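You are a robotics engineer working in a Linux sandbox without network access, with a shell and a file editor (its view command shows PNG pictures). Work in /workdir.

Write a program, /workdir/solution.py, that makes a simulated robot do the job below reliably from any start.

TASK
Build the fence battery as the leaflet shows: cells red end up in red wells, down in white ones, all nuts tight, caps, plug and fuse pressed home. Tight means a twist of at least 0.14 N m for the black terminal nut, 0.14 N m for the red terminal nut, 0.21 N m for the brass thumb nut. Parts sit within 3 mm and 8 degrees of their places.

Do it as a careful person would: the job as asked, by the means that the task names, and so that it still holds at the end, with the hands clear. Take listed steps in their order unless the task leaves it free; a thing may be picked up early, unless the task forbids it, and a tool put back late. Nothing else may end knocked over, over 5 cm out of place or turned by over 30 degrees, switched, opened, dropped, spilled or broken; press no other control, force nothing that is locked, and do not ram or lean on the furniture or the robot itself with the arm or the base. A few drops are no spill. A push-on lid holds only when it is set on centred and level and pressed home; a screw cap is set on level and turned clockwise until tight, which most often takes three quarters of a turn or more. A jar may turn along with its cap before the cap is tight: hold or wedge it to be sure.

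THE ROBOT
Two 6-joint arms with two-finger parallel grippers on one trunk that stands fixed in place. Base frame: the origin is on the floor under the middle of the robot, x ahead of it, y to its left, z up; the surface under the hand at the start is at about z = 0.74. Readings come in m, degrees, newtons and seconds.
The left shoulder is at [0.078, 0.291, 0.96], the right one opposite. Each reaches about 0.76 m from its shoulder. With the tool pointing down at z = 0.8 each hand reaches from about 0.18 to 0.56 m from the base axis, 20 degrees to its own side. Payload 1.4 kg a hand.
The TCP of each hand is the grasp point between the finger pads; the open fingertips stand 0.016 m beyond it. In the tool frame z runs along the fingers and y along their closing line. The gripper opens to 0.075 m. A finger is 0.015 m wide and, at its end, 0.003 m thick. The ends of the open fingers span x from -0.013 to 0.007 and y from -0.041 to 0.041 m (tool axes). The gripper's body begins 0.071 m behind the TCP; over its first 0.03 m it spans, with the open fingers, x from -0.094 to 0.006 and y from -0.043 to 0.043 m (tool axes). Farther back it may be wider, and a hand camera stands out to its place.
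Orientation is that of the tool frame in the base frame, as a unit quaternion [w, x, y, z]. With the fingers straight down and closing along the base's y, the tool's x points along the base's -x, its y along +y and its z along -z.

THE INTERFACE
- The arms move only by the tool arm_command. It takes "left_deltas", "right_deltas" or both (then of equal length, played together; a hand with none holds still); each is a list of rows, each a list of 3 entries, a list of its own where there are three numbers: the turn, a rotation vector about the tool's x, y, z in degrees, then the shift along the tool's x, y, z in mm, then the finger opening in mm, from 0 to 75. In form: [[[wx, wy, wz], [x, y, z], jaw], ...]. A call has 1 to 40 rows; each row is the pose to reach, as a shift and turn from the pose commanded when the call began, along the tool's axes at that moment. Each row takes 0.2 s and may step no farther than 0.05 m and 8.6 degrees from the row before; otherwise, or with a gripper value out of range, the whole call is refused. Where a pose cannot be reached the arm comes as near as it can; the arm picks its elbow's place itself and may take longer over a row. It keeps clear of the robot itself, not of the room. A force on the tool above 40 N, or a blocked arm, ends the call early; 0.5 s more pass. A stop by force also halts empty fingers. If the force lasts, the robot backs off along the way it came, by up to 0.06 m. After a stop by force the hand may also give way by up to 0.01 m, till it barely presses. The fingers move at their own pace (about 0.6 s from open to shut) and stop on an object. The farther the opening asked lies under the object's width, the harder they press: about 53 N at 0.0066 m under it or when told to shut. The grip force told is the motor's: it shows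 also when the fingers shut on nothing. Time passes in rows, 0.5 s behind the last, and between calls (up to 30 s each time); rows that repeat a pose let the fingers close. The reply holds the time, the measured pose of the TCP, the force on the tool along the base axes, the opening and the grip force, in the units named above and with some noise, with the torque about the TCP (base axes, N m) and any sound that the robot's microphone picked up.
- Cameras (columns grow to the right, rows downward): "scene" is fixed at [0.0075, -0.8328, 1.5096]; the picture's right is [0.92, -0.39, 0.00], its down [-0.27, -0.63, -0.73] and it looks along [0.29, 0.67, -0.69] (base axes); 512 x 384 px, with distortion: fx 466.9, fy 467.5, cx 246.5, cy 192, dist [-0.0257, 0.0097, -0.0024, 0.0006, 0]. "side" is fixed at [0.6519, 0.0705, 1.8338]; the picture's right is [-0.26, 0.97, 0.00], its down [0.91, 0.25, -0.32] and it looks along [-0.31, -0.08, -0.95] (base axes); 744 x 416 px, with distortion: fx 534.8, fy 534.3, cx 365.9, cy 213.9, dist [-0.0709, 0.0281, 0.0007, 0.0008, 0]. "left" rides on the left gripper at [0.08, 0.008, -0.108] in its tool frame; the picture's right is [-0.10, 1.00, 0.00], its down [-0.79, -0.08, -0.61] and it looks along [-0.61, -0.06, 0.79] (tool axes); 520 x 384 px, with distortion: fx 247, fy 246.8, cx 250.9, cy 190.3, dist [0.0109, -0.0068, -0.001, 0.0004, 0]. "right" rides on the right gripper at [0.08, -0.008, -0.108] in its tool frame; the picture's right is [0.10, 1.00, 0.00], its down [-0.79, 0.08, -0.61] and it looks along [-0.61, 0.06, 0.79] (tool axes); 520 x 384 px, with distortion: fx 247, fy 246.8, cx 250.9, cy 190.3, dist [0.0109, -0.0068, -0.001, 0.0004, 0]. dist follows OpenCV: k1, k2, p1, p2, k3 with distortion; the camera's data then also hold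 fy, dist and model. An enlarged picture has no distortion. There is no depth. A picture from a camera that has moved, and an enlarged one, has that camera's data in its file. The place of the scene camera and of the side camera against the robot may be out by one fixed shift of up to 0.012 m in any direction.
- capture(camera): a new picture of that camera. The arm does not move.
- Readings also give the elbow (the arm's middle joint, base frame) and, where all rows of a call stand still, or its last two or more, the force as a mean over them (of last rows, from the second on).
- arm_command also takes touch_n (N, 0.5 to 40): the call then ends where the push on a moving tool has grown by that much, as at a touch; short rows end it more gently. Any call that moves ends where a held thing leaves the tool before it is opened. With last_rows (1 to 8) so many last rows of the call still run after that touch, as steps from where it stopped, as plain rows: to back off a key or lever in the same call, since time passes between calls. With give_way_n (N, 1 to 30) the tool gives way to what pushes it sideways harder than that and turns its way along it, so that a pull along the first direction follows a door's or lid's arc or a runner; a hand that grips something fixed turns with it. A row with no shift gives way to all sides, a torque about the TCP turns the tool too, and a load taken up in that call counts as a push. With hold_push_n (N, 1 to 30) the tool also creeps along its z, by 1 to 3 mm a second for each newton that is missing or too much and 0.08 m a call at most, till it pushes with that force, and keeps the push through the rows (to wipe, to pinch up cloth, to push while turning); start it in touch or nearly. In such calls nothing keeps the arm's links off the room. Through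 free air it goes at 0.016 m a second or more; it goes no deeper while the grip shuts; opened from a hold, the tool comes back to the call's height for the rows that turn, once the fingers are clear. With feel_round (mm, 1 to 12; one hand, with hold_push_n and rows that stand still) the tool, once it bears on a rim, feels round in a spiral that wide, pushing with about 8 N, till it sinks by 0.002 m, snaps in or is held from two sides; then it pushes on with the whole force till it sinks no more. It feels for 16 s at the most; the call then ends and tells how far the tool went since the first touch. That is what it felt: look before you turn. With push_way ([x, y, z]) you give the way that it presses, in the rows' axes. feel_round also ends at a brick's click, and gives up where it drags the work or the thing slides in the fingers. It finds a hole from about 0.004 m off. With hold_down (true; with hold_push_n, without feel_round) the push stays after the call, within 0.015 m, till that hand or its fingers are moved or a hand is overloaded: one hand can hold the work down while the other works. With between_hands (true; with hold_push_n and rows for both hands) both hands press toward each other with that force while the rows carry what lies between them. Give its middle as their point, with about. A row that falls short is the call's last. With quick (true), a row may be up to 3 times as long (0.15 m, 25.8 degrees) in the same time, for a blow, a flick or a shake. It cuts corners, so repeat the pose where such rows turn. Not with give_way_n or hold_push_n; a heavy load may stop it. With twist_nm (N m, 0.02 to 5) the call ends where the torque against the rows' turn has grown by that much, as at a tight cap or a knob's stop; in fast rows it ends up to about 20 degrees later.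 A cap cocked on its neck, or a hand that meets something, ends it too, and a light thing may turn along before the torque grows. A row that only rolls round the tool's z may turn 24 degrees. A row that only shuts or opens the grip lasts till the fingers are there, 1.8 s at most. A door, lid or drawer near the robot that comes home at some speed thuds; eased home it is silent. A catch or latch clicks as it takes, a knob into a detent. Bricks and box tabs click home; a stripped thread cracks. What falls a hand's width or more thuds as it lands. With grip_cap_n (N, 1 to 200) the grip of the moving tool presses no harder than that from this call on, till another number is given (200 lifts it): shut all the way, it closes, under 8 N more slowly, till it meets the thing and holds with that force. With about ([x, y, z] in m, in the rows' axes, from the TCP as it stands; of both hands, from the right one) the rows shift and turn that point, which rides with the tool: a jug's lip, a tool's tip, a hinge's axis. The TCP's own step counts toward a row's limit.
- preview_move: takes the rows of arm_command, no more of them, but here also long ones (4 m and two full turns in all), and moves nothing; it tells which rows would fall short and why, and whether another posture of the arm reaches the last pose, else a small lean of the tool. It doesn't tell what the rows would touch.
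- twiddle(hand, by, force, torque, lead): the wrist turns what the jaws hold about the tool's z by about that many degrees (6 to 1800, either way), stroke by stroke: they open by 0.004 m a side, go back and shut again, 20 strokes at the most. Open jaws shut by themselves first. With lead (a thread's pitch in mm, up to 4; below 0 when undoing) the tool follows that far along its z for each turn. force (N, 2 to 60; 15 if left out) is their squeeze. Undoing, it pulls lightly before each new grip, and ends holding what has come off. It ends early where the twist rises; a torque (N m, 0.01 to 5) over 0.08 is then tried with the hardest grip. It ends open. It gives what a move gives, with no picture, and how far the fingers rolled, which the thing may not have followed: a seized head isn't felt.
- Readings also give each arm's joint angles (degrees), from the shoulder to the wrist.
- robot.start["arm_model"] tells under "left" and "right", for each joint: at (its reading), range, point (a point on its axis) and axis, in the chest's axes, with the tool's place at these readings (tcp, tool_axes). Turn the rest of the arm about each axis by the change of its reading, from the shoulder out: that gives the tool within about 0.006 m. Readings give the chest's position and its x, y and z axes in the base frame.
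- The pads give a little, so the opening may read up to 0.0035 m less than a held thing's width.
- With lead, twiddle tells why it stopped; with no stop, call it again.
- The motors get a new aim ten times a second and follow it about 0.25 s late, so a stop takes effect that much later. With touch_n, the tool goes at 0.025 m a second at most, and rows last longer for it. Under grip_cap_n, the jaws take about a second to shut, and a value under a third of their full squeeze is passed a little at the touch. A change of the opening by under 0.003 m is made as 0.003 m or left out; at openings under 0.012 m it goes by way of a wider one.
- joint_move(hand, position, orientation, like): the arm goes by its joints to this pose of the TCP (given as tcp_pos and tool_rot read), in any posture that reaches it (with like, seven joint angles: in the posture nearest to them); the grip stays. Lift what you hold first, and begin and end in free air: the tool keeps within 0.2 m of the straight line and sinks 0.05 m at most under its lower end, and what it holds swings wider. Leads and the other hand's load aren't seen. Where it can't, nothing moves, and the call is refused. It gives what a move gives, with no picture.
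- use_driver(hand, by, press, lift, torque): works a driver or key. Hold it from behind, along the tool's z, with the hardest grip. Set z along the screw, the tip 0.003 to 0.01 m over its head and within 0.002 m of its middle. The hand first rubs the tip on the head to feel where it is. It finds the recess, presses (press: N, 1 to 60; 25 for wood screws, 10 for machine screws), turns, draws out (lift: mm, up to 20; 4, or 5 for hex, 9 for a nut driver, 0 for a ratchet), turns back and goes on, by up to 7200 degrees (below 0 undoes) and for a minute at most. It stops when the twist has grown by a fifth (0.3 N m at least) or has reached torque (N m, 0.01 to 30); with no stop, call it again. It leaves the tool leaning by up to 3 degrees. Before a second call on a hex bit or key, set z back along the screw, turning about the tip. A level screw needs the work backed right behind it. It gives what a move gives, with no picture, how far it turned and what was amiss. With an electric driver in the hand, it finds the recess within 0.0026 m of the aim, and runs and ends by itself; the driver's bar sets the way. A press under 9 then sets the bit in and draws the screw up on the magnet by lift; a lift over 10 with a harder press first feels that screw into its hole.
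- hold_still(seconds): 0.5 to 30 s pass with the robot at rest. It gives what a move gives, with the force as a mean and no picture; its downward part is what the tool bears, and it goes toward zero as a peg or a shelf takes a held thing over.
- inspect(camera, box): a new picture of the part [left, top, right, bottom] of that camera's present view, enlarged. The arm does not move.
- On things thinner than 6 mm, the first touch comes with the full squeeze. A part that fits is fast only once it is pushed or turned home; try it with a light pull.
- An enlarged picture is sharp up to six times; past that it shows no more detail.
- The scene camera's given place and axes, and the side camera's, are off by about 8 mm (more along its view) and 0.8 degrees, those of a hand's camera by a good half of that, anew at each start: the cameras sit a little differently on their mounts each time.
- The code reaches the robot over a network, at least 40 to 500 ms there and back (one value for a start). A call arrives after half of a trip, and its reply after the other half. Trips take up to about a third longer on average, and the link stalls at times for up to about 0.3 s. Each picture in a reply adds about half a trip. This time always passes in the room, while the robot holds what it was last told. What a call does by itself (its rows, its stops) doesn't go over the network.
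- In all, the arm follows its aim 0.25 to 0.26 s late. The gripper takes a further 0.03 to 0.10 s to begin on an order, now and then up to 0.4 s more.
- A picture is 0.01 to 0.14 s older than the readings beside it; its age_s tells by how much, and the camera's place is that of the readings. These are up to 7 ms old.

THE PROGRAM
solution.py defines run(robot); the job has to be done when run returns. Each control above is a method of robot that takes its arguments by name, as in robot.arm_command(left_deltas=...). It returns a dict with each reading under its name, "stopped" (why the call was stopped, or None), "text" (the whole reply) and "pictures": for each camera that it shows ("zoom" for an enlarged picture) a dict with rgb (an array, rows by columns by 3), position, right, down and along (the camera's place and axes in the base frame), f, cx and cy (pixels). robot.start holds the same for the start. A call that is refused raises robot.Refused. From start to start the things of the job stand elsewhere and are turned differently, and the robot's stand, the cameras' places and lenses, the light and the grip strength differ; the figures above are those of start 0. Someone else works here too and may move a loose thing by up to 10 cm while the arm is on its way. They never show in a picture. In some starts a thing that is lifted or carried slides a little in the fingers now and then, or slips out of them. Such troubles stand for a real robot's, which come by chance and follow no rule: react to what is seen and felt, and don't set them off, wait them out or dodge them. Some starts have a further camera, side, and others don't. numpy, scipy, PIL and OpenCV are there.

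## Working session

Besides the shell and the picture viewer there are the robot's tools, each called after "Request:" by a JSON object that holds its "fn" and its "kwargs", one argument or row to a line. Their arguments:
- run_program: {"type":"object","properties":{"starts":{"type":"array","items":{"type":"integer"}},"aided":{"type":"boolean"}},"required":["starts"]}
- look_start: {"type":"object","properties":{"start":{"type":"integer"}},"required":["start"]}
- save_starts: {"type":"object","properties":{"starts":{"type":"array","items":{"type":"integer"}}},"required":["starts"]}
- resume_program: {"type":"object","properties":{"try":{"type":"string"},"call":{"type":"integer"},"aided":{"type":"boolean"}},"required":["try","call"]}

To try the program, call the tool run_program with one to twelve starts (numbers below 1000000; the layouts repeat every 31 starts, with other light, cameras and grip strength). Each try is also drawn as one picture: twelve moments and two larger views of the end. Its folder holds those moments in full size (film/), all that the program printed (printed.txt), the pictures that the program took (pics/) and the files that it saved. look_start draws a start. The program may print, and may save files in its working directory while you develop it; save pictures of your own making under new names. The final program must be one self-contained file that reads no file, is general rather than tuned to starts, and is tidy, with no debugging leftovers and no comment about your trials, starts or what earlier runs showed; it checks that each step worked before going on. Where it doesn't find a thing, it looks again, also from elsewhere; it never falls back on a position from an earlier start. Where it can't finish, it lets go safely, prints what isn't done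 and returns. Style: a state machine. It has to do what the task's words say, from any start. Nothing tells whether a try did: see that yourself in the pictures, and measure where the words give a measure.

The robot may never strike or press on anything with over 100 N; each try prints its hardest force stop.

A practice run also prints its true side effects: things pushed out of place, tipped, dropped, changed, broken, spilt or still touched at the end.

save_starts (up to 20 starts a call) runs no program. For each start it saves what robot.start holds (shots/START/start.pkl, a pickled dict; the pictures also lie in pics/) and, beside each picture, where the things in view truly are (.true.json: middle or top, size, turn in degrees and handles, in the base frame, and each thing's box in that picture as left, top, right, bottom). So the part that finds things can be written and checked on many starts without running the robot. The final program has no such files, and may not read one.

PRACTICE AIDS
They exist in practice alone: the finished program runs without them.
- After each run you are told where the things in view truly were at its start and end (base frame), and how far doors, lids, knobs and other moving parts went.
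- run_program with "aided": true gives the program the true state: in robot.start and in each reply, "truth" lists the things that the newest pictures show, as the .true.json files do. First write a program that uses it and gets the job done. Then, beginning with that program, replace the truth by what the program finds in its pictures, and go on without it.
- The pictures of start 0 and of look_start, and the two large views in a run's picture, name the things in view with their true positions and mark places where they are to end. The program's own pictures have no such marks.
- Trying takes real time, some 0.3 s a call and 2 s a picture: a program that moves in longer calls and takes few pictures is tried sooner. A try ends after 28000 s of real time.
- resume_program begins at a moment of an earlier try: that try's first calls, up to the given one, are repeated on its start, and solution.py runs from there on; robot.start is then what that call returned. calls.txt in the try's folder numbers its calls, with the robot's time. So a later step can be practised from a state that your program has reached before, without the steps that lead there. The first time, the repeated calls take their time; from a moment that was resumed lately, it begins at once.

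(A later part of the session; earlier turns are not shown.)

Request:
{"fn": "run_program", "kwargs": {
  "starts": [31,40,36,34,48,49,50,53,55,56]
}}

```text
start 31: the program ran to its end; ended at 2761 s after 1130 calls; force stops 0; side effects: none; picture: runs/049_start31/film.png
truly, at the start (base frame, m): cell holder middle [0.402, -0.072, 0.806], turned -92.0 degrees; lithium cell middle [0.493, 0.124, 0.784], turned -90.0 degrees; lithium cell middle [0.428, 0.124, 0.784], turned 90.0 degrees; lithium cell middle [0.493, 0.186, 0.784], turned -90.0 degrees; lithium cell middle [0.428, 0.186, 0.784], turned 90.0 degrees; lithium cell middle [0.493, 0.248, 0.784], turned -90.0 degrees; lithium cell middle [0.428, 0.248, 0.784], turned 90.0 degrees; lithium cell middle [0.493, 0.31, 0.784], turned -90.0 degrees; lithium cell middle [0.428, 0.31, 0.784], turned 90.0 degrees; copper link plate middle [0.395, -0.313, 0.757], turned -87.0 degrees; copper link plate middle [0.37, -0.523, 0.755], turned -162.0 degrees; clear terminal guard middle [0.493, -0.368, 0.769], turned -87.0 degrees; black terminal nut middle [0.276, 0.323, 0.759], turned -156.0 degrees; red terminal nut middle [0.343, 0.248, 0.759], turned -90.0 degrees; brass thumb nut middle [0.306, -0.261, 0.756], turned 15.0 degrees; white stud cap middle [0.32, -0.404, 0.758], turned -87.0 degrees
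truly, at the end (base frame, m): cell holder middle [0.402, -0.072, 0.806], turned -92.0 degrees; lithium cell middle [0.454, 0.002, 0.791], turned -39.0 degrees; lithium cell middle [0.453, -0.046, 0.791], turned 61.0 degrees; lithium cell middle [0.45, -0.101, 0.791], turned -179.0 degrees; lithium cell middle [0.4, -0.148, 0.791], turned 80.0 degrees; lithium cell middle [0.407, 0.004, 0.791], turned -129.0 degrees; lithium cell middle [0.448, -0.149, 0.791], turned 40.0 degrees; lithium cell middle [0.403, -0.1, 0.791], turned -129.0 degrees; lithium cell middle [0.405, -0.044, 0.791], turned -39.0 degrees; copper link plate middle [0.429, -0.021, 0.834], turned -1.0 degrees; copper link plate middle [0.426, -0.125, 0.834], turned -92.0 degrees; clear terminal guard middle [0.429, -0.073, 0.868], turned -92.0 degrees; black terminal nut middle [0.343, 0.028, 0.807], turned 135.0 degrees; red terminal nut middle [0.336, -0.167, 0.807], turned -140.0 degrees; brass thumb nut middle [0.43, -0.021, 0.849], turned 59.0 degrees; white stud cap middle [0.43, -0.021, 0.87], turned -15.0 degrees

start 40: the program ran to its end; ended at 2963 s after 1588 calls; force stops 1, the hardest at 40 N; side effects: none; picture: runs/049_start40/film.png
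truly, at the start (base frame, m): cell holder middle [0.421, -0.069, 0.806], turned -89.0 degrees; lithium cell middle [0.493, 0.124, 0.784], turned -90.0 degrees; lithium cell middle [0.428, 0.124, 0.784], turned 90.0 degrees; lithium cell middle [0.493, 0.186, 0.784], turned -90.0 degrees; lithium cell middle [0.428, 0.186, 0.784], turned 90.0 degrees; lithium cell middle [0.493, 0.248, 0.784], turned -90.0 degrees; lithium cell middle [0.428, 0.248, 0.784], turned 90.0 degrees; lithium cell middle [0.493, 0.31, 0.784], turned -90.0 degrees; lithium cell middle [0.428, 0.31, 0.784], turned 90.0 degrees; copper link plate middle [0.382, -0.31, 0.757], turned -88.0 degrees; copper link plate middle [0.387, -0.43, 0.757], turned -88.0 degrees; clear terminal guard middle [0.479, -0.366, 0.769], turned -88.0 degrees; black terminal nut middle [0.274, 0.331, 0.759], turned -143.0 degrees; red terminal nut middle [0.343, 0.248, 0.759], turned -90.0 degrees; brass thumb nut middle [0.273, -0.283, 0.756], turned -33.0 degrees; white stud cap middle [0.282, -0.522, 0.749], turned -178.0 degrees
truly, at the end (base frame, m): cell holder middle [0.421, -0.069, 0.806], turned -89.0 degrees; lithium cell middle [0.47, 0.008, 0.791], turned -65.0 degrees; lithium cell middle [0.47, -0.04, 0.791], turned 65.0 degrees; lithium cell middle [0.471, -0.095, 0.791], turned -174.0 degrees; lithium cell middle [0.472, -0.143, 0.791], turned 46.0 degrees; lithium cell middle [0.422, 0.007, 0.791], turned -125.0 degrees; lithium cell middle [0.423, -0.041, 0.791], turned -45.0 degrees; lithium cell middle [0.423, -0.097, 0.791], turned -135.0 degrees; lithium cell middle [0.424, -0.145, 0.791], turned 84.0 degrees; copper link plate middle [0.446, -0.016, 0.834], turned -89.0 degrees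; copper link plate middle [0.448, -0.12, 0.834], turned -89.0 degrees; clear terminal guard middle [0.448, -0.068, 0.868], turned -89.0 degrees; black terminal nut middle [0.358, 0.029, 0.807], turned 153.0 degrees; red terminal nut middle [0.36, -0.167, 0.807], turned -125.0 degrees; brass thumb nut middle [0.446, -0.016, 0.849], turned -95.0 degrees; white stud cap middle [0.358, -0.417, 0.758], turned 128.0 degrees
Trouble: the white cap did not go into its place
Trouble: the white cap did not go into its place
Trouble: the white cap did not go into its place
Trouble: the white cap did not go into its place
Trouble: something is in the way of setting the white cap down
Not done: white cap; red terminal nut; black terminal nut; fuse; plug

start 36: the program ran to its end; ended at 2546 s after 1239 calls; force stops 0; side effects: none; picture: runs/049_start36/film.png
truly, at the start (base frame, m): cell holder middle [0.32, -0.181, 0.806], turned -81.0 degrees; lithium cell middle [0.493, 0.024, 0.784], turned -90.0 degrees; lithium cell middle [0.428, 0.024, 0.784], turned 90.0 degrees; lithium cell middle [0.493, 0.086, 0.784], turned -90.0 degrees; lithium cell middle [0.428, 0.086, 0.784], turned 90.0 degrees; lithium cell middle [0.493, 0.148, 0.784], turned -90.0 degrees; lithium cell middle [0.428, 0.148, 0.784], turned 90.0 degrees; lithium cell middle [0.493, 0.21, 0.784], turned -90.0 degrees; lithium cell middle [0.428, 0.21, 0.784], turned 90.0 degrees; copper link plate middle [0.393, -0.42, 0.757], turned -90.0 degrees; copper link plate middle [0.393, -0.54, 0.757], turned -90.0 degrees; clear terminal guard middle [0.488, -0.48, 0.769], turned -90.0 degrees; black terminal nut middle [0.343, 0.21, 0.759], turned -90.0 degrees; red terminal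 nut middle [0.343, 0.148, 0.759], turned -90.0 degrees; brass thumb nut middle [0.284, -0.39, 0.756], turned 13.0 degrees; white stud cap middle [0.275, -0.568, 0.758], turned -116.0 degrees
truly, at the end (base frame, m): cell holder middle [0.32, -0.181, 0.806], turned -81.0 degrees; lithium cell middle [0.358, -0.098, 0.791], turned -82.0 degrees; lithium cell middle [0.366, -0.145, 0.791], turned 87.0 degrees; lithium cell middle [0.374, -0.201, 0.791], turned -82.0 degrees; lithium cell middle [0.381, -0.248, 0.791], turned 8.0 degrees; lithium cell middle [0.311, -0.106, 0.791], turned -92.0 degrees; lithium cell middle [0.318, -0.152, 0.791], turned -12.0 degrees; lithium cell middle [0.326, -0.208, 0.791], turned -112.0 degrees; lithium cell middle [0.333, -0.256, 0.791], turned 83.0 degrees; copper link plate middle [0.338, -0.125, 0.834], turned -81.0 degrees; copper link plate middle [0.354, -0.228, 0.834], turned -81.0 degrees; clear terminal guard middle [0.346, -0.175, 0.868], turned -82.0 degrees; black terminal nut middle [0.244, -0.093, 0.807], turned -132.0 degrees; red terminal nut middle [0.274, -0.287, 0.807], turned -137.0 degrees; brass thumb nut middle [0.338, -0.125, 0.849], turned 7.0 degrees; white stud cap middle [0.338, -0.125, 0.87], turned -62.0 degrees
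Trouble: the black terminal nut does not go down its thread
Trouble: the black terminal nut does not go down its thread

start 34: the program ran to its end; ended at 3431 s after 1483 calls; force stops 0; side effects: none; picture: runs/049_start34/film.png
truly, at the start (base frame, m): cell holder middle [0.499, -0.034, 0.806], turned -91.0 degrees; lithium cell middle [0.646, 0.171, 0.784], turned -91.0 degrees; lithium cell middle [0.581, 0.173, 0.784], turned 89.0 degrees; lithium cell middle [0.647, 0.233, 0.784], turned -91.0 degrees; lithium cell middle [0.582, 0.235, 0.784], turned 89.0 degrees; lithium cell middle [0.649, 0.295, 0.784], turned -91.0 degrees; lithium cell middle [0.584, 0.297, 0.784], turned 89.0 degrees; lithium cell middle [0.65, 0.357, 0.784], turned -91.0 degrees; lithium cell middle [0.585, 0.359, 0.784], turned 89.0 degrees; copper link plate middle [0.543, -0.27, 0.757], turned -90.0 degrees; copper link plate middle [0.543, -0.39, 0.757], turned -90.0 degrees; clear terminal guard middle [0.638, -0.33, 0.769], turned -90.0 degrees; black terminal nut middle [0.469, 0.37, 0.759], turned -123.0 degrees; red terminal nut middle [0.499, 0.298, 0.759], turned -91.0 degrees; brass thumb nut middle [0.463, -0.234, 0.756], turned -90.0 degrees; white stud cap middle [0.464, -0.393, 0.758], turned 75.0 degrees
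truly, at the end (base frame, m): cell holder middle [0.499, -0.034, 0.806], turned -91.0 degrees; lithium cell middle [0.551, 0.041, 0.791], turned 147.0 degrees; lithium cell middle [0.55, -0.007, 0.791], turned 76.0 degrees; lithium cell middle [0.503, 0.042, 0.791], turned -113.0 degrees; lithium cell middle [0.547, -0.111, 0.791], turned 37.0 degrees; lithium cell middle [0.549, -0.063, 0.791], turned 157.0 degrees; lithium cell middle [0.5, -0.11, 0.791], turned 87.0 degrees; lithium cell middle [0.501, -0.062, 0.791], turned -133.0 degrees; lithium cell middle [0.502, -0.006, 0.791], turned 95.0 degrees; copper link plate middle [0.526, 0.017, 0.834], turned -88.0 degrees; copper link plate middle [0.524, -0.087, 0.834], turned -91.0 degrees; clear terminal guard middle [0.525, -0.034, 0.868], turned -93.0 degrees; black terminal nut middle [0.439, 0.065, 0.807], turned -145.0 degrees; red terminal nut middle [0.435, -0.131, 0.807], turned -143.0 degrees; brass thumb nut middle [0.526, 0.017, 0.849], turned -100.0 degrees; white stud cap middle [0.526, 0.017, 0.87], turned 173.0 degrees
Trouble: the cell, red end up is not where it was seen
Trouble: the cell, red end up does not lie where it was seen
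Trouble: the cell, red end down does not sit in its place
Trouble: the cell, red end down does not lie where it was seen
Trouble: the cell, red end down does not lie where it was seen

start 48: the program ran to its end; ended at 2149 s after 1097 calls; force stops 2, the hardest at 40 N; side effects: none; picture: runs/049_start48/film.png
truly, at the start (base frame, m): cell holder middle [0.378, -0.076, 0.806], turned -96.0 degrees; lithium cell middle [0.489, 0.127, 0.784], turned -90.0 degrees; lithium cell middle [0.424, 0.127, 0.784], turned 90.0 degrees; lithium cell middle [0.489, 0.189, 0.784], turned -90.0 degrees; lithium cell middle [0.424, 0.189, 0.784], turned 90.0 degrees; lithium cell middle [0.489, 0.251, 0.784], turned -90.0 degrees; lithium cell middle [0.424, 0.251, 0.784], turned 90.0 degrees; lithium cell middle [0.489, 0.313, 0.784], turned -90.0 degrees; lithium cell middle [0.424, 0.313, 0.784], turned 90.0 degrees; copper link plate middle [0.393, -0.32, 0.757], turned -90.0 degrees; copper link plate middle [0.393, -0.44, 0.757], turned -90.0 degrees; clear terminal guard middle [0.488, -0.38, 0.769], turned -90.0 degrees; black terminal nut middle [0.266, 0.349, 0.759], turned -79.0 degrees; red terminal nut middle [0.339, 0.252, 0.759], turned -90.0 degrees; brass thumb nut middle [0.313, -0.284, 0.756], turned -90.0 degrees; white stud cap middle [0.313, -0.408, 0.758], turned -90.0 degrees
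truly, at the end (base frame, m): cell holder middle [0.378, -0.076, 0.806], turned -96.0 degrees; lithium cell middle [0.436, -0.005, 0.791], turned -45.0 degrees; lithium cell middle [0.43, -0.053, 0.791], turned 44.0 degrees; lithium cell middle [0.425, -0.108, 0.791], turned 165.0 degrees; lithium cell middle [0.42, -0.156, 0.791], turned 54.0 degrees; lithium cell middle [0.388, -0.001, 0.791], turned -125.0 degrees; lithium cell middle [0.382, -0.048, 0.791], turned -35.0 degrees; lithium cell middle [0.378, -0.104, 0.791], turned -135.0 degrees; lithium cell middle [0.372, -0.151, 0.791], turned 95.0 degrees; copper link plate middle [0.409, -0.026, 0.834], turned -96.0 degrees; copper link plate middle [0.399, -0.131, 0.834], turned -6.0 degrees; clear terminal guard middle [0.404, -0.078, 0.868], turned -96.0 degrees; black terminal nut middle [0.326, 0.028, 0.807], turned -154.0 degrees; red terminal nut middle [0.306, -0.167, 0.807], turned -125.0 degrees; brass thumb nut middle [0.409, -0.027, 0.849], turned -102.0 degrees; white stud cap middle [0.409, -0.027, 0.87], turned -56.0 degrees

start 49: the program ran to its end; ended at 1349 s after 679 calls; force stops 0; side effects: none; picture: runs/049_start49/film.png
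truly, at the start (base frame, m): cell holder middle [0.5, -0.127, 0.806], turned -92.0 degrees; lithium cell middle [0.593, 0.074, 0.784], turned -90.0 degrees; lithium cell middle [0.528, 0.074, 0.784], turned 90.0 degrees; lithium cell middle [0.593, 0.136, 0.784], turned -90.0 degrees; lithium cell middle [0.528, 0.136, 0.784], turned 90.0 degrees; lithium cell middle [0.593, 0.198, 0.784], turned -90.0 degrees; lithium cell middle [0.528, 0.198, 0.784], turned 90.0 degrees; lithium cell middle [0.593, 0.26, 0.784], turned -90.0 degrees; lithium cell middle [0.528, 0.26, 0.784], turned 90.0 degrees; copper link plate middle [0.497, -0.361, 0.757], turned -90.0 degrees; copper link plate middle [0.497, -0.481, 0.757], turned -90.0 degrees; clear terminal guard middle [0.592, -0.421, 0.769], turned -90.0 degrees; black terminal nut middle [0.374, 0.302, 0.759], turned 165.0 degrees; red terminal nut middle [0.443, 0.198, 0.759], turned -90.0 degrees; brass thumb nut middle [0.38, -0.322, 0.756], turned 169.0 degrees; white stud cap middle [0.381, -0.549, 0.758], turned -20.0 degrees
truly, at the end (base frame, m): cell holder middle [0.501, -0.127, 0.806], turned -92.0 degrees; lithium cell middle [0.553, -0.053, 0.791], turned -83.0 degrees; lithium cell middle [0.547, -0.205, 0.791], turned -3.0 degrees; lithium cell middle [0.549, -0.157, 0.791], turned -84.0 degrees; lithium cell middle [0.366, -0.096, 0.756], turned 83.0 degrees; lithium cell middle [0.505, -0.051, 0.791], turned -124.0 degrees; lithium cell middle [0.504, -0.099, 0.791], turned 86.0 degrees; lithium cell middle [0.501, -0.155, 0.791], turned -124.0 degrees; lithium cell middle [0.337, 0.067, 0.784], turned 60.0 degrees; copper link plate middle [0.497, -0.361, 0.757], turned -90.0 degrees;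 copper link plate middle [0.497, -0.481, 0.757], turned -90.0 degrees; clear terminal guard middle [0.592, -0.421, 0.769], turned -90.0 degrees; black terminal nut middle [0.374, 0.302, 0.759], turned 165.0 degrees; red terminal nut middle [0.443, 0.198, 0.759], turned -90.0 degrees; brass thumb nut middle [0.38, -0.322, 0.756], turned 169.0 degrees; white stud cap middle [0.381, -0.549, 0.758], turned -20.0 degrees
Trouble: the cell holder is not where it was seen
Trouble: the cell holder is not where it was seen
Trouble: the cell holder is not where it was seen
Trouble: the cell holder is not where it was seen
Trouble: the cell, red end down did not go into its place
Trouble: the cell holder is not where it was seen
Trouble: the right arm was stopped on its way
Trouble: the right arm is blocked
Not done: cell, red end down; cell, red end down; cell, red end down; link plate; link plate; brass thumb nut; brass thumb nut; guard; white cap; white cap; red terminal nut; black terminal nut; fuse; plug
Trouble: the cell, red end down is not where it was seen
    raise LinAlgError('%d-dimensional array given. Array must be '
            'at least two-dimensional' % a.ndim)
numpy.linalg.LinAlgError: 0-dimensional array given. Array must be at least two-dimensional

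start 50: the program ran to its end; ended at 2594 s after 1290 calls; force stops 0; side effects: none; picture: runs/049_start50/film.png
truly, at the start (base frame, m): cell holder middle [0.465, -0.119, 0.806], turned -88.0 degrees; lithium cell middle [0.543, 0.074, 0.784], turned -90.0 degrees; lithium cell middle [0.478, 0.074, 0.784], turned 90.0 degrees; lithium cell middle [0.543, 0.136, 0.784], turned -90.0 degrees; lithium cell middle [0.478, 0.136, 0.784], turned 90.0 degrees; lithium cell middle [0.543, 0.198, 0.784], turned -90.0 degrees; lithium cell middle [0.478, 0.198, 0.784], turned 90.0 degrees; lithium cell middle [0.543, 0.26, 0.784], turned -90.0 degrees; lithium cell middle [0.478, 0.26, 0.784], turned 90.0 degrees; copper link plate middle [0.431, -0.369, 0.757], turned -82.0 degrees; copper link plate middle [0.448, -0.488, 0.757], turned -82.0 degrees; clear terminal guard middle [0.533, -0.415, 0.769], turned -82.0 degrees; black terminal nut middle [0.316, 0.317, 0.755], turned 68.0 degrees; red terminal nut middle [0.393, 0.198, 0.759], turned -90.0 degrees; brass thumb nut middle [0.326, -0.464, 0.756], turned -70.0 degrees; white stud cap middle [0.338, -0.386, 0.758], turned 11.0 degrees
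truly, at the end (base frame, m): cell holder middle [0.465, -0.119, 0.806], turned -88.0 degrees; lithium cell middle [0.512, -0.042, 0.791], turned -88.0 degrees; lithium cell middle [0.514, -0.09, 0.791], turned 6.0 degrees; lithium cell middle [0.516, -0.146, 0.791], turned -88.0 degrees; lithium cell middle [0.517, -0.194, 0.791], turned -9.0 degrees; lithium cell middle [0.468, -0.147, 0.791], turned -8.0 degrees; lithium cell middle [0.466, -0.091, 0.791], turned 61.0 degrees; lithium cell middle [0.464, -0.044, 0.791], turned -129.0 degrees; lithium cell middle [0.47, -0.195, 0.791], turned 42.0 degrees; copper link plate middle [0.489, -0.067, 0.834], turned -88.0 degrees; copper link plate middle [0.493, -0.171, 0.834], turned -88.0 degrees; clear terminal guard middle [0.491, -0.117, 0.868], turned -89.0 degrees; black terminal nut middle [0.4, -0.024, 0.807], turned -19.0 degrees; red terminal nut middle [0.407, -0.22, 0.807], turned -138.0 degrees; brass thumb nut middle [0.493, -0.171, 0.849], turned -74.0 degrees; white stud cap middle [0.489, -0.067, 0.87], turned 43.0 degrees
Trouble: the left arm was stopped on its way

start 53: the program ran to its end; ended at 2396 s after 1146 calls; force stops 0; side effects: none; picture: runs/049_start53/film.png
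truly, at the start (base frame, m): cell holder middle [0.443, -0.178, 0.806], turned -86.0 degrees; lithium cell middle [0.595, 0.019, 0.784], turned -92.0 degrees; lithium cell middle [0.53, 0.021, 0.784], turned 88.0 degrees; lithium cell middle [0.597, 0.081, 0.784], turned -92.0 degrees; lithium cell middle [0.532, 0.083, 0.784], turned 88.0 degrees; lithium cell middle [0.599, 0.143, 0.784], turned -92.0 degrees; lithium cell middle [0.534, 0.145, 0.784], turned 88.0 degrees; lithium cell middle [0.601, 0.205, 0.784], turned -92.0 degrees; lithium cell middle [0.537, 0.207, 0.784], turned 88.0 degrees; copper link plate middle [0.493, -0.42, 0.757], turned -90.0 degrees; copper link plate middle [0.493, -0.54, 0.757], turned -90.0 degrees; clear terminal guard middle [0.588, -0.48, 0.769], turned -90.0 degrees; black terminal nut middle [0.452, 0.21, 0.759], turned -92.0 degrees; red terminal nut middle [0.449, 0.148, 0.759], turned -92.0 degrees; brass thumb nut middle [0.374, -0.624, 0.752], turned -164.0 degrees; white stud cap middle [0.375, -0.515, 0.758], turned -139.0 degrees
truly, at the end (base frame, m): cell holder middle [0.443, -0.178, 0.806], turned -86.0 degrees; lithium cell middle [0.487, -0.099, 0.791], turned -82.0 degrees; lithium cell middle [0.491, -0.147, 0.791], turned 8.0 degrees; lithium cell middle [0.494, -0.203, 0.791], turned -82.0 degrees; lithium cell middle [0.497, -0.25, 0.791], turned -2.0 degrees; lithium cell middle [0.439, -0.102, 0.791], turned -112.0 degrees; lithium cell middle [0.443, -0.15, 0.791], turned 98.0 degrees; lithium cell middle [0.447, -0.205, 0.791], turned -172.0 degrees; lithium cell middle [0.45, -0.253, 0.791], turned 63.0 degrees; copper link plate middle [0.465, -0.124, 0.834], turned 4.0 degrees; copper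 link plate middle [0.473, -0.228, 0.834], turned 4.0 degrees; clear terminal guard middle [0.469, -0.175, 0.868], turned -87.0 degrees; black terminal nut middle [0.374, -0.084, 0.807], turned -97.0 degrees; red terminal nut middle [0.388, -0.28, 0.807], turned -167.0 degrees; brass thumb nut middle [0.472, -0.228, 0.849], turned -108.0 degrees; white stud cap middle [0.465, -0.124, 0.87], turned -89.0 degrees
Trouble: the cell, red end up is not where it was seen
Trouble: the brass thumb nut left the fingers

start 55: the program ran to its end; ended at 2604 s after 1199 calls; force stops 0; side effects: none; picture: runs/049_start55/film.png
truly, at the start (base frame, m): cell holder middle [0.464, -0.084, 0.806], turned -86.0 degrees; lithium cell middle [0.542, 0.116, 0.784], turned -92.0 degrees; lithium cell middle [0.477, 0.118, 0.784], turned 88.0 degrees; lithium cell middle [0.545, 0.178, 0.784], turned -92.0 degrees; lithium cell middle [0.48, 0.18, 0.784], turned 88.0 degrees; lithium cell middle [0.547, 0.24, 0.784], turned -92.0 degrees; lithium cell middle [0.482, 0.242, 0.784], turned 88.0 degrees; lithium cell middle [0.549, 0.302, 0.784], turned -92.0 degrees; lithium cell middle [0.484, 0.304, 0.784], turned 88.0 degrees; copper link plate middle [0.443, -0.32, 0.757], turned -90.0 degrees; copper link plate middle [0.443, -0.44, 0.757], turned -90.0 degrees; clear terminal guard middle [0.538, -0.38, 0.769], turned -90.0 degrees; black terminal nut middle [0.348, 0.325, 0.759], turned 3.0 degrees; red terminal nut middle [0.397, 0.246, 0.759], turned -92.0 degrees; brass thumb nut middle [0.336, -0.299, 0.756], turned 156.0 degrees; white stud cap middle [0.363, -0.408, 0.758], turned -90.0 degrees
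truly, at the end (base frame, m): cell holder middle [0.464, -0.084, 0.806], turned -86.0 degrees; lithium cell middle [0.509, -0.004, 0.791], turned -179.0 degrees; lithium cell middle [0.511, -0.052, 0.791], turned 71.0 degrees; lithium cell middle [0.515, -0.109, 0.791], turned -110.0 degrees; lithium cell middle [0.518, -0.157, 0.791], turned 130.0 degrees; lithium cell middle [0.461, -0.008, 0.791], turned -119.0 degrees; lithium cell middle [0.463, -0.056, 0.791], turned 49.0 degrees; lithium cell middle [0.467, -0.111, 0.791], turned -130.0 degrees; lithium cell middle [0.471, -0.159, 0.791], turned 31.0 degrees; copper link plate middle [0.486, -0.03, 0.834], turned -86.0 degrees; copper link plate middle [0.493, -0.134, 0.834], turned -86.0 degrees; clear terminal guard middle [0.489, -0.081, 0.868], turned -87.0 degrees; black terminal nut middle [0.395, 0.01, 0.807], turned -3.0 degrees; red terminal nut middle [0.408, -0.186, 0.807], turned -138.0 degrees; brass thumb nut middle [0.486, -0.03, 0.849], turned 157.0 degrees; white stud cap middle [0.486, -0.03, 0.87], turned -9.0 degrees
Trouble: the cell, red end up is not where it was seen
Trouble: the cell, red end down left the fingers

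start 56: the program ran to its end; ended at 2387 s after 1083 calls; force stops 0; side effects: none; picture: runs/049_start56/film.png
truly, at the start (base frame, m): cell holder middle [0.417, -0.14, 0.806], turned -93.0 degrees; lithium cell middle [0.504, 0.059, 0.784], turned -95.0 degrees; lithium cell middle [0.44, 0.065, 0.784], turned 85.0 degrees; lithium cell middle [0.51, 0.121, 0.784], turned -95.0 degrees; lithium cell middle [0.445, 0.127, 0.784], turned 85.0 degrees; lithium cell middle [0.515, 0.183, 0.784], turned -95.0 degrees; lithium cell middle [0.45, 0.189, 0.784], turned 85.0 degrees; lithium cell middle [0.52, 0.245, 0.784], turned -95.0 degrees; lithium cell middle [0.455, 0.25, 0.784], turned 85.0 degrees; copper link plate middle [0.388, -0.379, 0.757], turned -91.0 degrees; copper link plate middle [0.386, -0.499, 0.757], turned -91.0 degrees; clear terminal guard middle [0.509, -0.453, 0.769], turned 82.0 degrees; black terminal nut middle [0.302, 0.278, 0.759], turned 52.0 degrees; red terminal nut middle [0.365, 0.196, 0.759], turned -95.0 degrees; brass thumb nut middle [0.308, -0.342, 0.756], turned -91.0 degrees; white stud cap middle [0.276, -0.487, 0.758], turned -138.0 degrees
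truly, at the end (base frame, m): cell holder middle [0.417, -0.14, 0.806], turned -93.0 degrees; lithium cell middle [0.47, -0.067, 0.791], turned -99.0 degrees; lithium cell middle [0.468, -0.114, 0.791], turned -9.0 degrees; lithium cell middle [0.466, -0.17, 0.791], turned -100.0 degrees; lithium cell middle [0.464, -0.218, 0.791], turned -20.0 degrees; lithium cell middle [0.423, -0.064, 0.791], turned -120.0 degrees; lithium cell middle [0.421, -0.112, 0.791], turned 81.0 degrees; lithium cell middle [0.418, -0.168, 0.791], turned -120.0 degrees; lithium cell middle [0.415, -0.216, 0.791], turned 21.0 degrees; copper link plate middle [0.446, -0.089, 0.834], turned -93.0 degrees; copper link plate middle [0.44, -0.193, 0.834], turned -93.0 degrees; clear terminal guard middle [0.443, -0.14, 0.868], turned 86.0 degrees; black terminal nut middle [0.36, -0.039, 0.807], turned 77.0 degrees; red terminal nut middle [0.351, -0.235, 0.807], turned -154.0 degrees; brass thumb nut middle [0.445, -0.089, 0.849], turned -167.0 degrees; white stud cap middle [0.446, -0.089, 0.87], turned -68.0 degrees
```

```bash
cd /workdir; for d in runs/0[0-3]* runs/04[0-7]*; do rm -rf $d/pics; done; du -sh runs; du -sh runs/049_start31/* | sort -h | tail -3; grep -n -E "TROUBLE|  !" runs/049_start49/log.txt | cut -c1-170 | head -30; n=$(grep -n -m1 TROUBLE runs/049_start49/log.txt | cut -d: -f1); sed -n "$((n-22)),$((n+60))p" runs/049_start49/log.txt | cut -c1-140; tail -22 runs/049_start49/log.txt | cut -c1-160
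```

```text
60G	runs
19M	runs/049_start31/ck_930.pkl
30M	runs/049_start31/data.pkl
119M	runs/049_start31/pics
114:TROUBLE the cell holder is not where it was seen
219:TROUBLE the cell holder is not where it was seen
227:TROUBLE the cell holder is not where it was seen
267:TROUBLE the cell holder is not where it was seen
305:    ! 398 784.5 stopped in row 12 (right hand): the arm was blocked; the commanded pose is now the measured one [('stopped in row 12 (right hand)', 'the arm was block
313:    ! 409 805.6 stopped in row 12 (right hand): the arm was blocked; the commanded pose is now the measured one [('stopped in row 12 (right hand)', 'the arm was block
339:    ! 450 884.6 stopped in row 12 (right hand): the arm was blocked; the commanded pose is now the measured one [('stopped in row 12 (right hand)', 'the arm was block
365:    ! 491 964.1 stopped in row 12 (right hand): the arm was blocked; the commanded pose is now the measured one [('stopped in row 12 (right hand)', 'the arm was block
370:TROUBLE the cell, red end down did not go into its place
432:TROUBLE the cell holder is not where it was seen
440:    ! 606 1204.9 None [('right hand out of reach, approached as far as the arm can', 'row 18 (row 18: the arm would meet the other arm; short by 0.027 m and 4.0 degre
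441:TROUBLE the right arm was stopped on its way
444:    ! 609 1208.5 None [('right hand out of reach, approached as far as the arm can', 'row 3 (row 3: the arm would meet the other arm; short by 0.011 m and 2.0 degrees
446:    ! 611 1210.8 None [('right hand out of reach, approached as far as the arm can', 'row 3 (row 3: the arm would meet the other arm; short by 0.01 m and 2.0 degrees)
448:    ! 613 1213.0 None [('right hand out of reach, approached as far as the arm can', 'row 3 (row 3: the arm would meet the other arm; short by 0.007 m and 1.0 degrees
449:TROUBLE the right arm is blocked
451:    ! 616 1216.4 None [('right hand out of reach, approached as far as the arm can', 'row 2 (row 2: the arm would meet the other arm; short by 0.015 m and 3.0 degrees
453:    ! 618 1218.5 None [('right hand out of reach, approached as far as the arm can', 'row 2 (row 2: the arm would meet the other arm; short by 0.009 m and 2.0 degrees
455:    ! 620 1220.6 None [('right hand out of reach, approached as far as the arm can', 'row 2 (row 2: the arm would meet the other arm; short by 0.005 m and 1.0 degrees
512:TROUBLE the cell, red end down is not where it was seen
  shut 31.0 55N [-0.6  0.5  0.5  0.2  0.1 -0.1]
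  glide [ 0.5  0.9  0.  -0.2 -0.1  0. ] F [ 0.5 -0.5 -1.7]
  inhand 66 0.78 0.80 n242 [ 1.5  0.5 -0.7 -0.6  0.5  0.3] y 0.5 open 31.0 slant 26
== onward cell, red end up call 161 t 281 cpu 25
== set_down cell, red end up call 161 t 281 cpu 25
  inhand 67 0.72 0.72 n243 [-0.1 -0.  -0.4  0.  -0.4 -0. ] y 0.5 open 31.0 slant 25
  glide [ 0.8 -0.5  1.8 -0.2 -0.3 -0.1] F [-0.7  0.3 -0.2]
  glide [ 0.9 -0.9 -0.5 -0.  -0.1  0. ] F [ 0.7 -1.  -0.4]
== choose cell, red end up call 169 t 303 cpu 25
== approach cell, red end up call 169 t 303 cpu 25
  plan cell, red end up right final cost 0.3 tilt 10 open 52 rel 46 head 50>26 sweep 0 hold 51.2
  anchor right adrift False [ 1.2  1.7 -0.1  0.3 -0.2 -0.1] dt 0.9
  sight 68 0.76 (fit 0.82) [ 0.7  2.8 -0.3  0.5  0.4  0. ]
== grasp cell, red end up call 173 t 314 cpu 26
  glide [ 0.9 -0.5 -1.1  0.1 -0.2  0. ] F [-0.6  0.2 -0.7]
  sight 69 0.81 (fit 0.82) [-1.9  1.6 -0.3 -0.1 -0.   0. ]
  shut 30.9 55N [-0.1  0.2  0.1  0.  -0.   0. ]
  glide [ 1.7  1.8 -0.4  0.4 -0.3 -0. ] F [ 1.   1.5 -0.8]
  inhand 70 0.82 0.84 n240 [-0.1  0.2  0.2 -0.1 -0.   0. ] y 0.2 open 30.9 slant 10
== onward cell, red end up call 180 t 331 cpu 26
== insert cell, red end up call 180 t 331 cpu 26
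  holder 71 LOST [0.1241620595970701, 0.20283481350178476]
TROUBLE the cell holder is not where it was seen
== recover cell, red end up call 182 t 337 cpu 27
  anchor right adrift False [ 2.5  0.2  3.5  0.3 -1.   0.1] dt 1.7
  glide [ 1.4 -0.2 -5.6 -0.   0.4 -0. ] F [ 6.3  1.6 -0.3]
  plan cell, red end up right final cost 0.7 tilt 31 open 52 rel 46 head 23>76 sweep 0 hold 50.6
== onward cell, red end up call 189 t 351 cpu 28
== insert cell, red end up call 189 t 351 cpu 28
  holder 74 0.29 0.75 n1093 [ 5.   3.9  3.1 -0.  -0.3  0. ]
  inhand 75 0.75 0.75 n228 [ 0.3 -0.1 -0.6  0.1 -0.1 -0. ] y 0.1 open 30.9 slant 10
  AIM [-7.8  2.1 27.7  0.7  1.6  0.5] F [ 7.   2.5 -0.6]
  holder 76 0.74 n1132 [-1.2  2.   1.   0.1 -0.1  0.1]
  inhand 77 0.74 0.76 n237 [-0.2  0.1  0.3 -0.1  0.   0. ] y 0.1 open 30.9 slant 10
  AIM [ 5.4  0.7 34.7  0.3 -1.  -0. ] F [ 1.2  0.8 -0.8]
  holder 78 0.72 n1123 [-1.8 -0.1  0.3  0.1 -0.   0.1]
  inhand 79 0.72 0.79 n179 [ 0.8 -0.1 -0.6  0.1  0.4 -0. ] y 0.1 open 30.9 slant 10
  AIM [-0.1 -1.4  8.8 -0.3  0.5 -0.1] F [-4.2 -0.9 -2.2]
== seat cell, red end up call 201 t 374 cpu 29
  holder 80 0.71 n1091 [-0.3  0.1 -0.2  0.1 -0.  -0. ]
  inhand 81 0.71 0.80 n171 [ 0.2 -0.   0.  -0.   0.2  0. ] y 0.1 open 30.9 slant 10
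  AIM [ 0.5 -1.7 -0.9 -0.3  0.1  0. ] F [-2.6 -0.9  0.1]
== release cell, red end up call 204 t 378 cpu 30
  glide [-1.2 -1.4 -2.8 -0.1  0.3  0. ] F [-0.9 -0.6 -0.9]
== check cell, red end up call 207 t 386 cpu 30
  holder 82 0.76 n1222 [ 1.1 -0.3  0.7  0.1 -0.1 -0. ]
  sight 83 0.70 (fit 0.74) [-0.3 -0.3  1.   0.  -0.1  0. ]
  RESTING [-0.3 -0.3 -0.8 -0.3  0.1  0.1]
== choose cell, red end up call 209 t 386 cpu 30
== approach cell, red end up call 209 t 386 cpu 30
  plan cell, red end up left final cost 0.6 tilt 25 open 52 rel 46 head -10>-44 sweep 0 hold 53.0
  anchor left adrift False [-0.1 -0.4  4.5 -0.  -0.4 -0.4] dt 85.1
  anchor left adrift False [ 3.  -1.1  3.6 -0.2 -0.6  0. ] dt 0.9
  sight 84 0.74 (fit 0.79) [ 1.9  3.6 -0.9 -0.  -0.  -0. ]
== grasp cell, red end up call 214 t 397 cpu 30
  glide [-1.4  0.9 -1.9  0.1  0.1 -0.1] F [-2.6 -0.4 -0.3]
  sight 85 0.76 (fit 0.78) [-0.5 -2.  -1.   0.1 -0.  -0. ]
  shut 30.7 55N [ 0.1 -0.3 -0.1 -0.   0.  -0. ]
  glide [ 1.1  0.7 -0.8 -0.1 -0.2  0.1] F [-2.3  1.1 -2.4]
  inhand 86 0.78 0.78 n251 [ 0.4 -0.2 -0.2  0.   0.3 -0. ] y -0.2 open 30.7 slant 26
== onward cell, red end up call 223 t 420 cpu 31
== insert cell, red end up call 223 t 420 cpu 31
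  holder 87 0.64 n1056 [-0.5  0.5  0.3 -0.  -0.2  0.2]
  inhand 88 0.70 0.70 n245 [ 0.5  0.1 -1.  -0.1 -0.2  0. ] y -0.0 open 30.7 slant 25
  AIM [-2.1 -2.7 33.   0.1  0.5 -0.2] F [ 5.6 -5.4 -1.2]
  holder 89 0.64 n1135 [-2.7 -2.6 -0.2  0.  -0.1 -0.3]
  inhand 90 0.64 0.72 n209 [-0.1  0.1 -0.  -0.  -0.   0. ] y 0.1 open 30.7 slant 25
  AIM [ 4.4  2.4 30.4 -0.3 -0.4  0.3] F [-0.9  0.1 -0.7]
  holder 91 0.65 n1188 [-0.9 -0.1 -0.1  0.  -0.1  0. ]
  inhand 92 0.65 0.72 n181 [-0.4  0.1  0.3 -0.1 -0.3  0. ] y 0.2 open 30.7 slant 25
  AIM [-0.   1.2  8.5  0.2  0.  -0. ] F [-2.3  1.3 -2.7]
== seat cell, red end up call 235 t 442 cpu 32
  holder 93 0.66 n1176 [-0.3 -0.1 -0.3 -0.  -0.1 -0. ]
  inhand 94 0.66 0.72 n171 [-0.1 -0.1  0.1  0.1  0.  -0. ] y 0.1 open 30.7 slant 25
  AIM [ 0.3  0.7 -0.7  0.2  0.2  0.1] F [0.  0.2 0.8]
== release cell, red end up call 238 t 447 cpu 32
  glide [ 0.4  0.2 -0.6 -0.1  0.   0. ] F [-2.6  2.1 -0.6]
== check cell, red end up call 241 t 454 cpu 33
  holder 95 0.62 n1075 [ 1.1  0.6 -0.5 -0.  -0.  -0. ]
  sight 96 0.64 (fit 0.78) [-0.5  1.1  0.5 -0.2 -0.   0. ]
  RESTING [-0.5  1.1 -0.2 -0.   0.1  0.1]
== choose cell, red end up call 243 t 454 cpu 33
== approach cell, red end up call 243 t 454 cpu 33

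Traceback (most recent call last):
  File "/workdir/dev/rec.py", line 146, in drive
    try: job.state=job.state()
                   ~~~~~~~~~^^
  File "/workdir/core.py", line 2232, in recover
    carry.go_on(carry.part is self.part and self.troubles % 3)
    ~~~~~~~~~~~^^^^^^^^^^^^^^^^^^^^^^^^^^^^^^^^^^^^^^^^^^^^^^^
  File "/workdir/core.py", line 1929, in go_on
    self.take_on(plan_onward(self.bench, self.part, self.step if fit else None, self.move, self.origin))
                 ~~~~~~~~~~~^^^^^^^^^^^^^^^^^^^^^^^^^^^^^^^^^^^^^^^^^^^^^^^^^^^^^^^^^^^^^^^^^^^^^^^^^^^
  File "/workdir/core.py", line 1672, in plan_onward
    pickup.relief, pickup.grips = bench.relief(move.arm), inv(part.in_hand)[None]
                                                          ~~~^^^^^^^^^^^^^^
numpy.linalg.LinAlgError: 0-dimensional array given. Array must be at least two-dimensional
```

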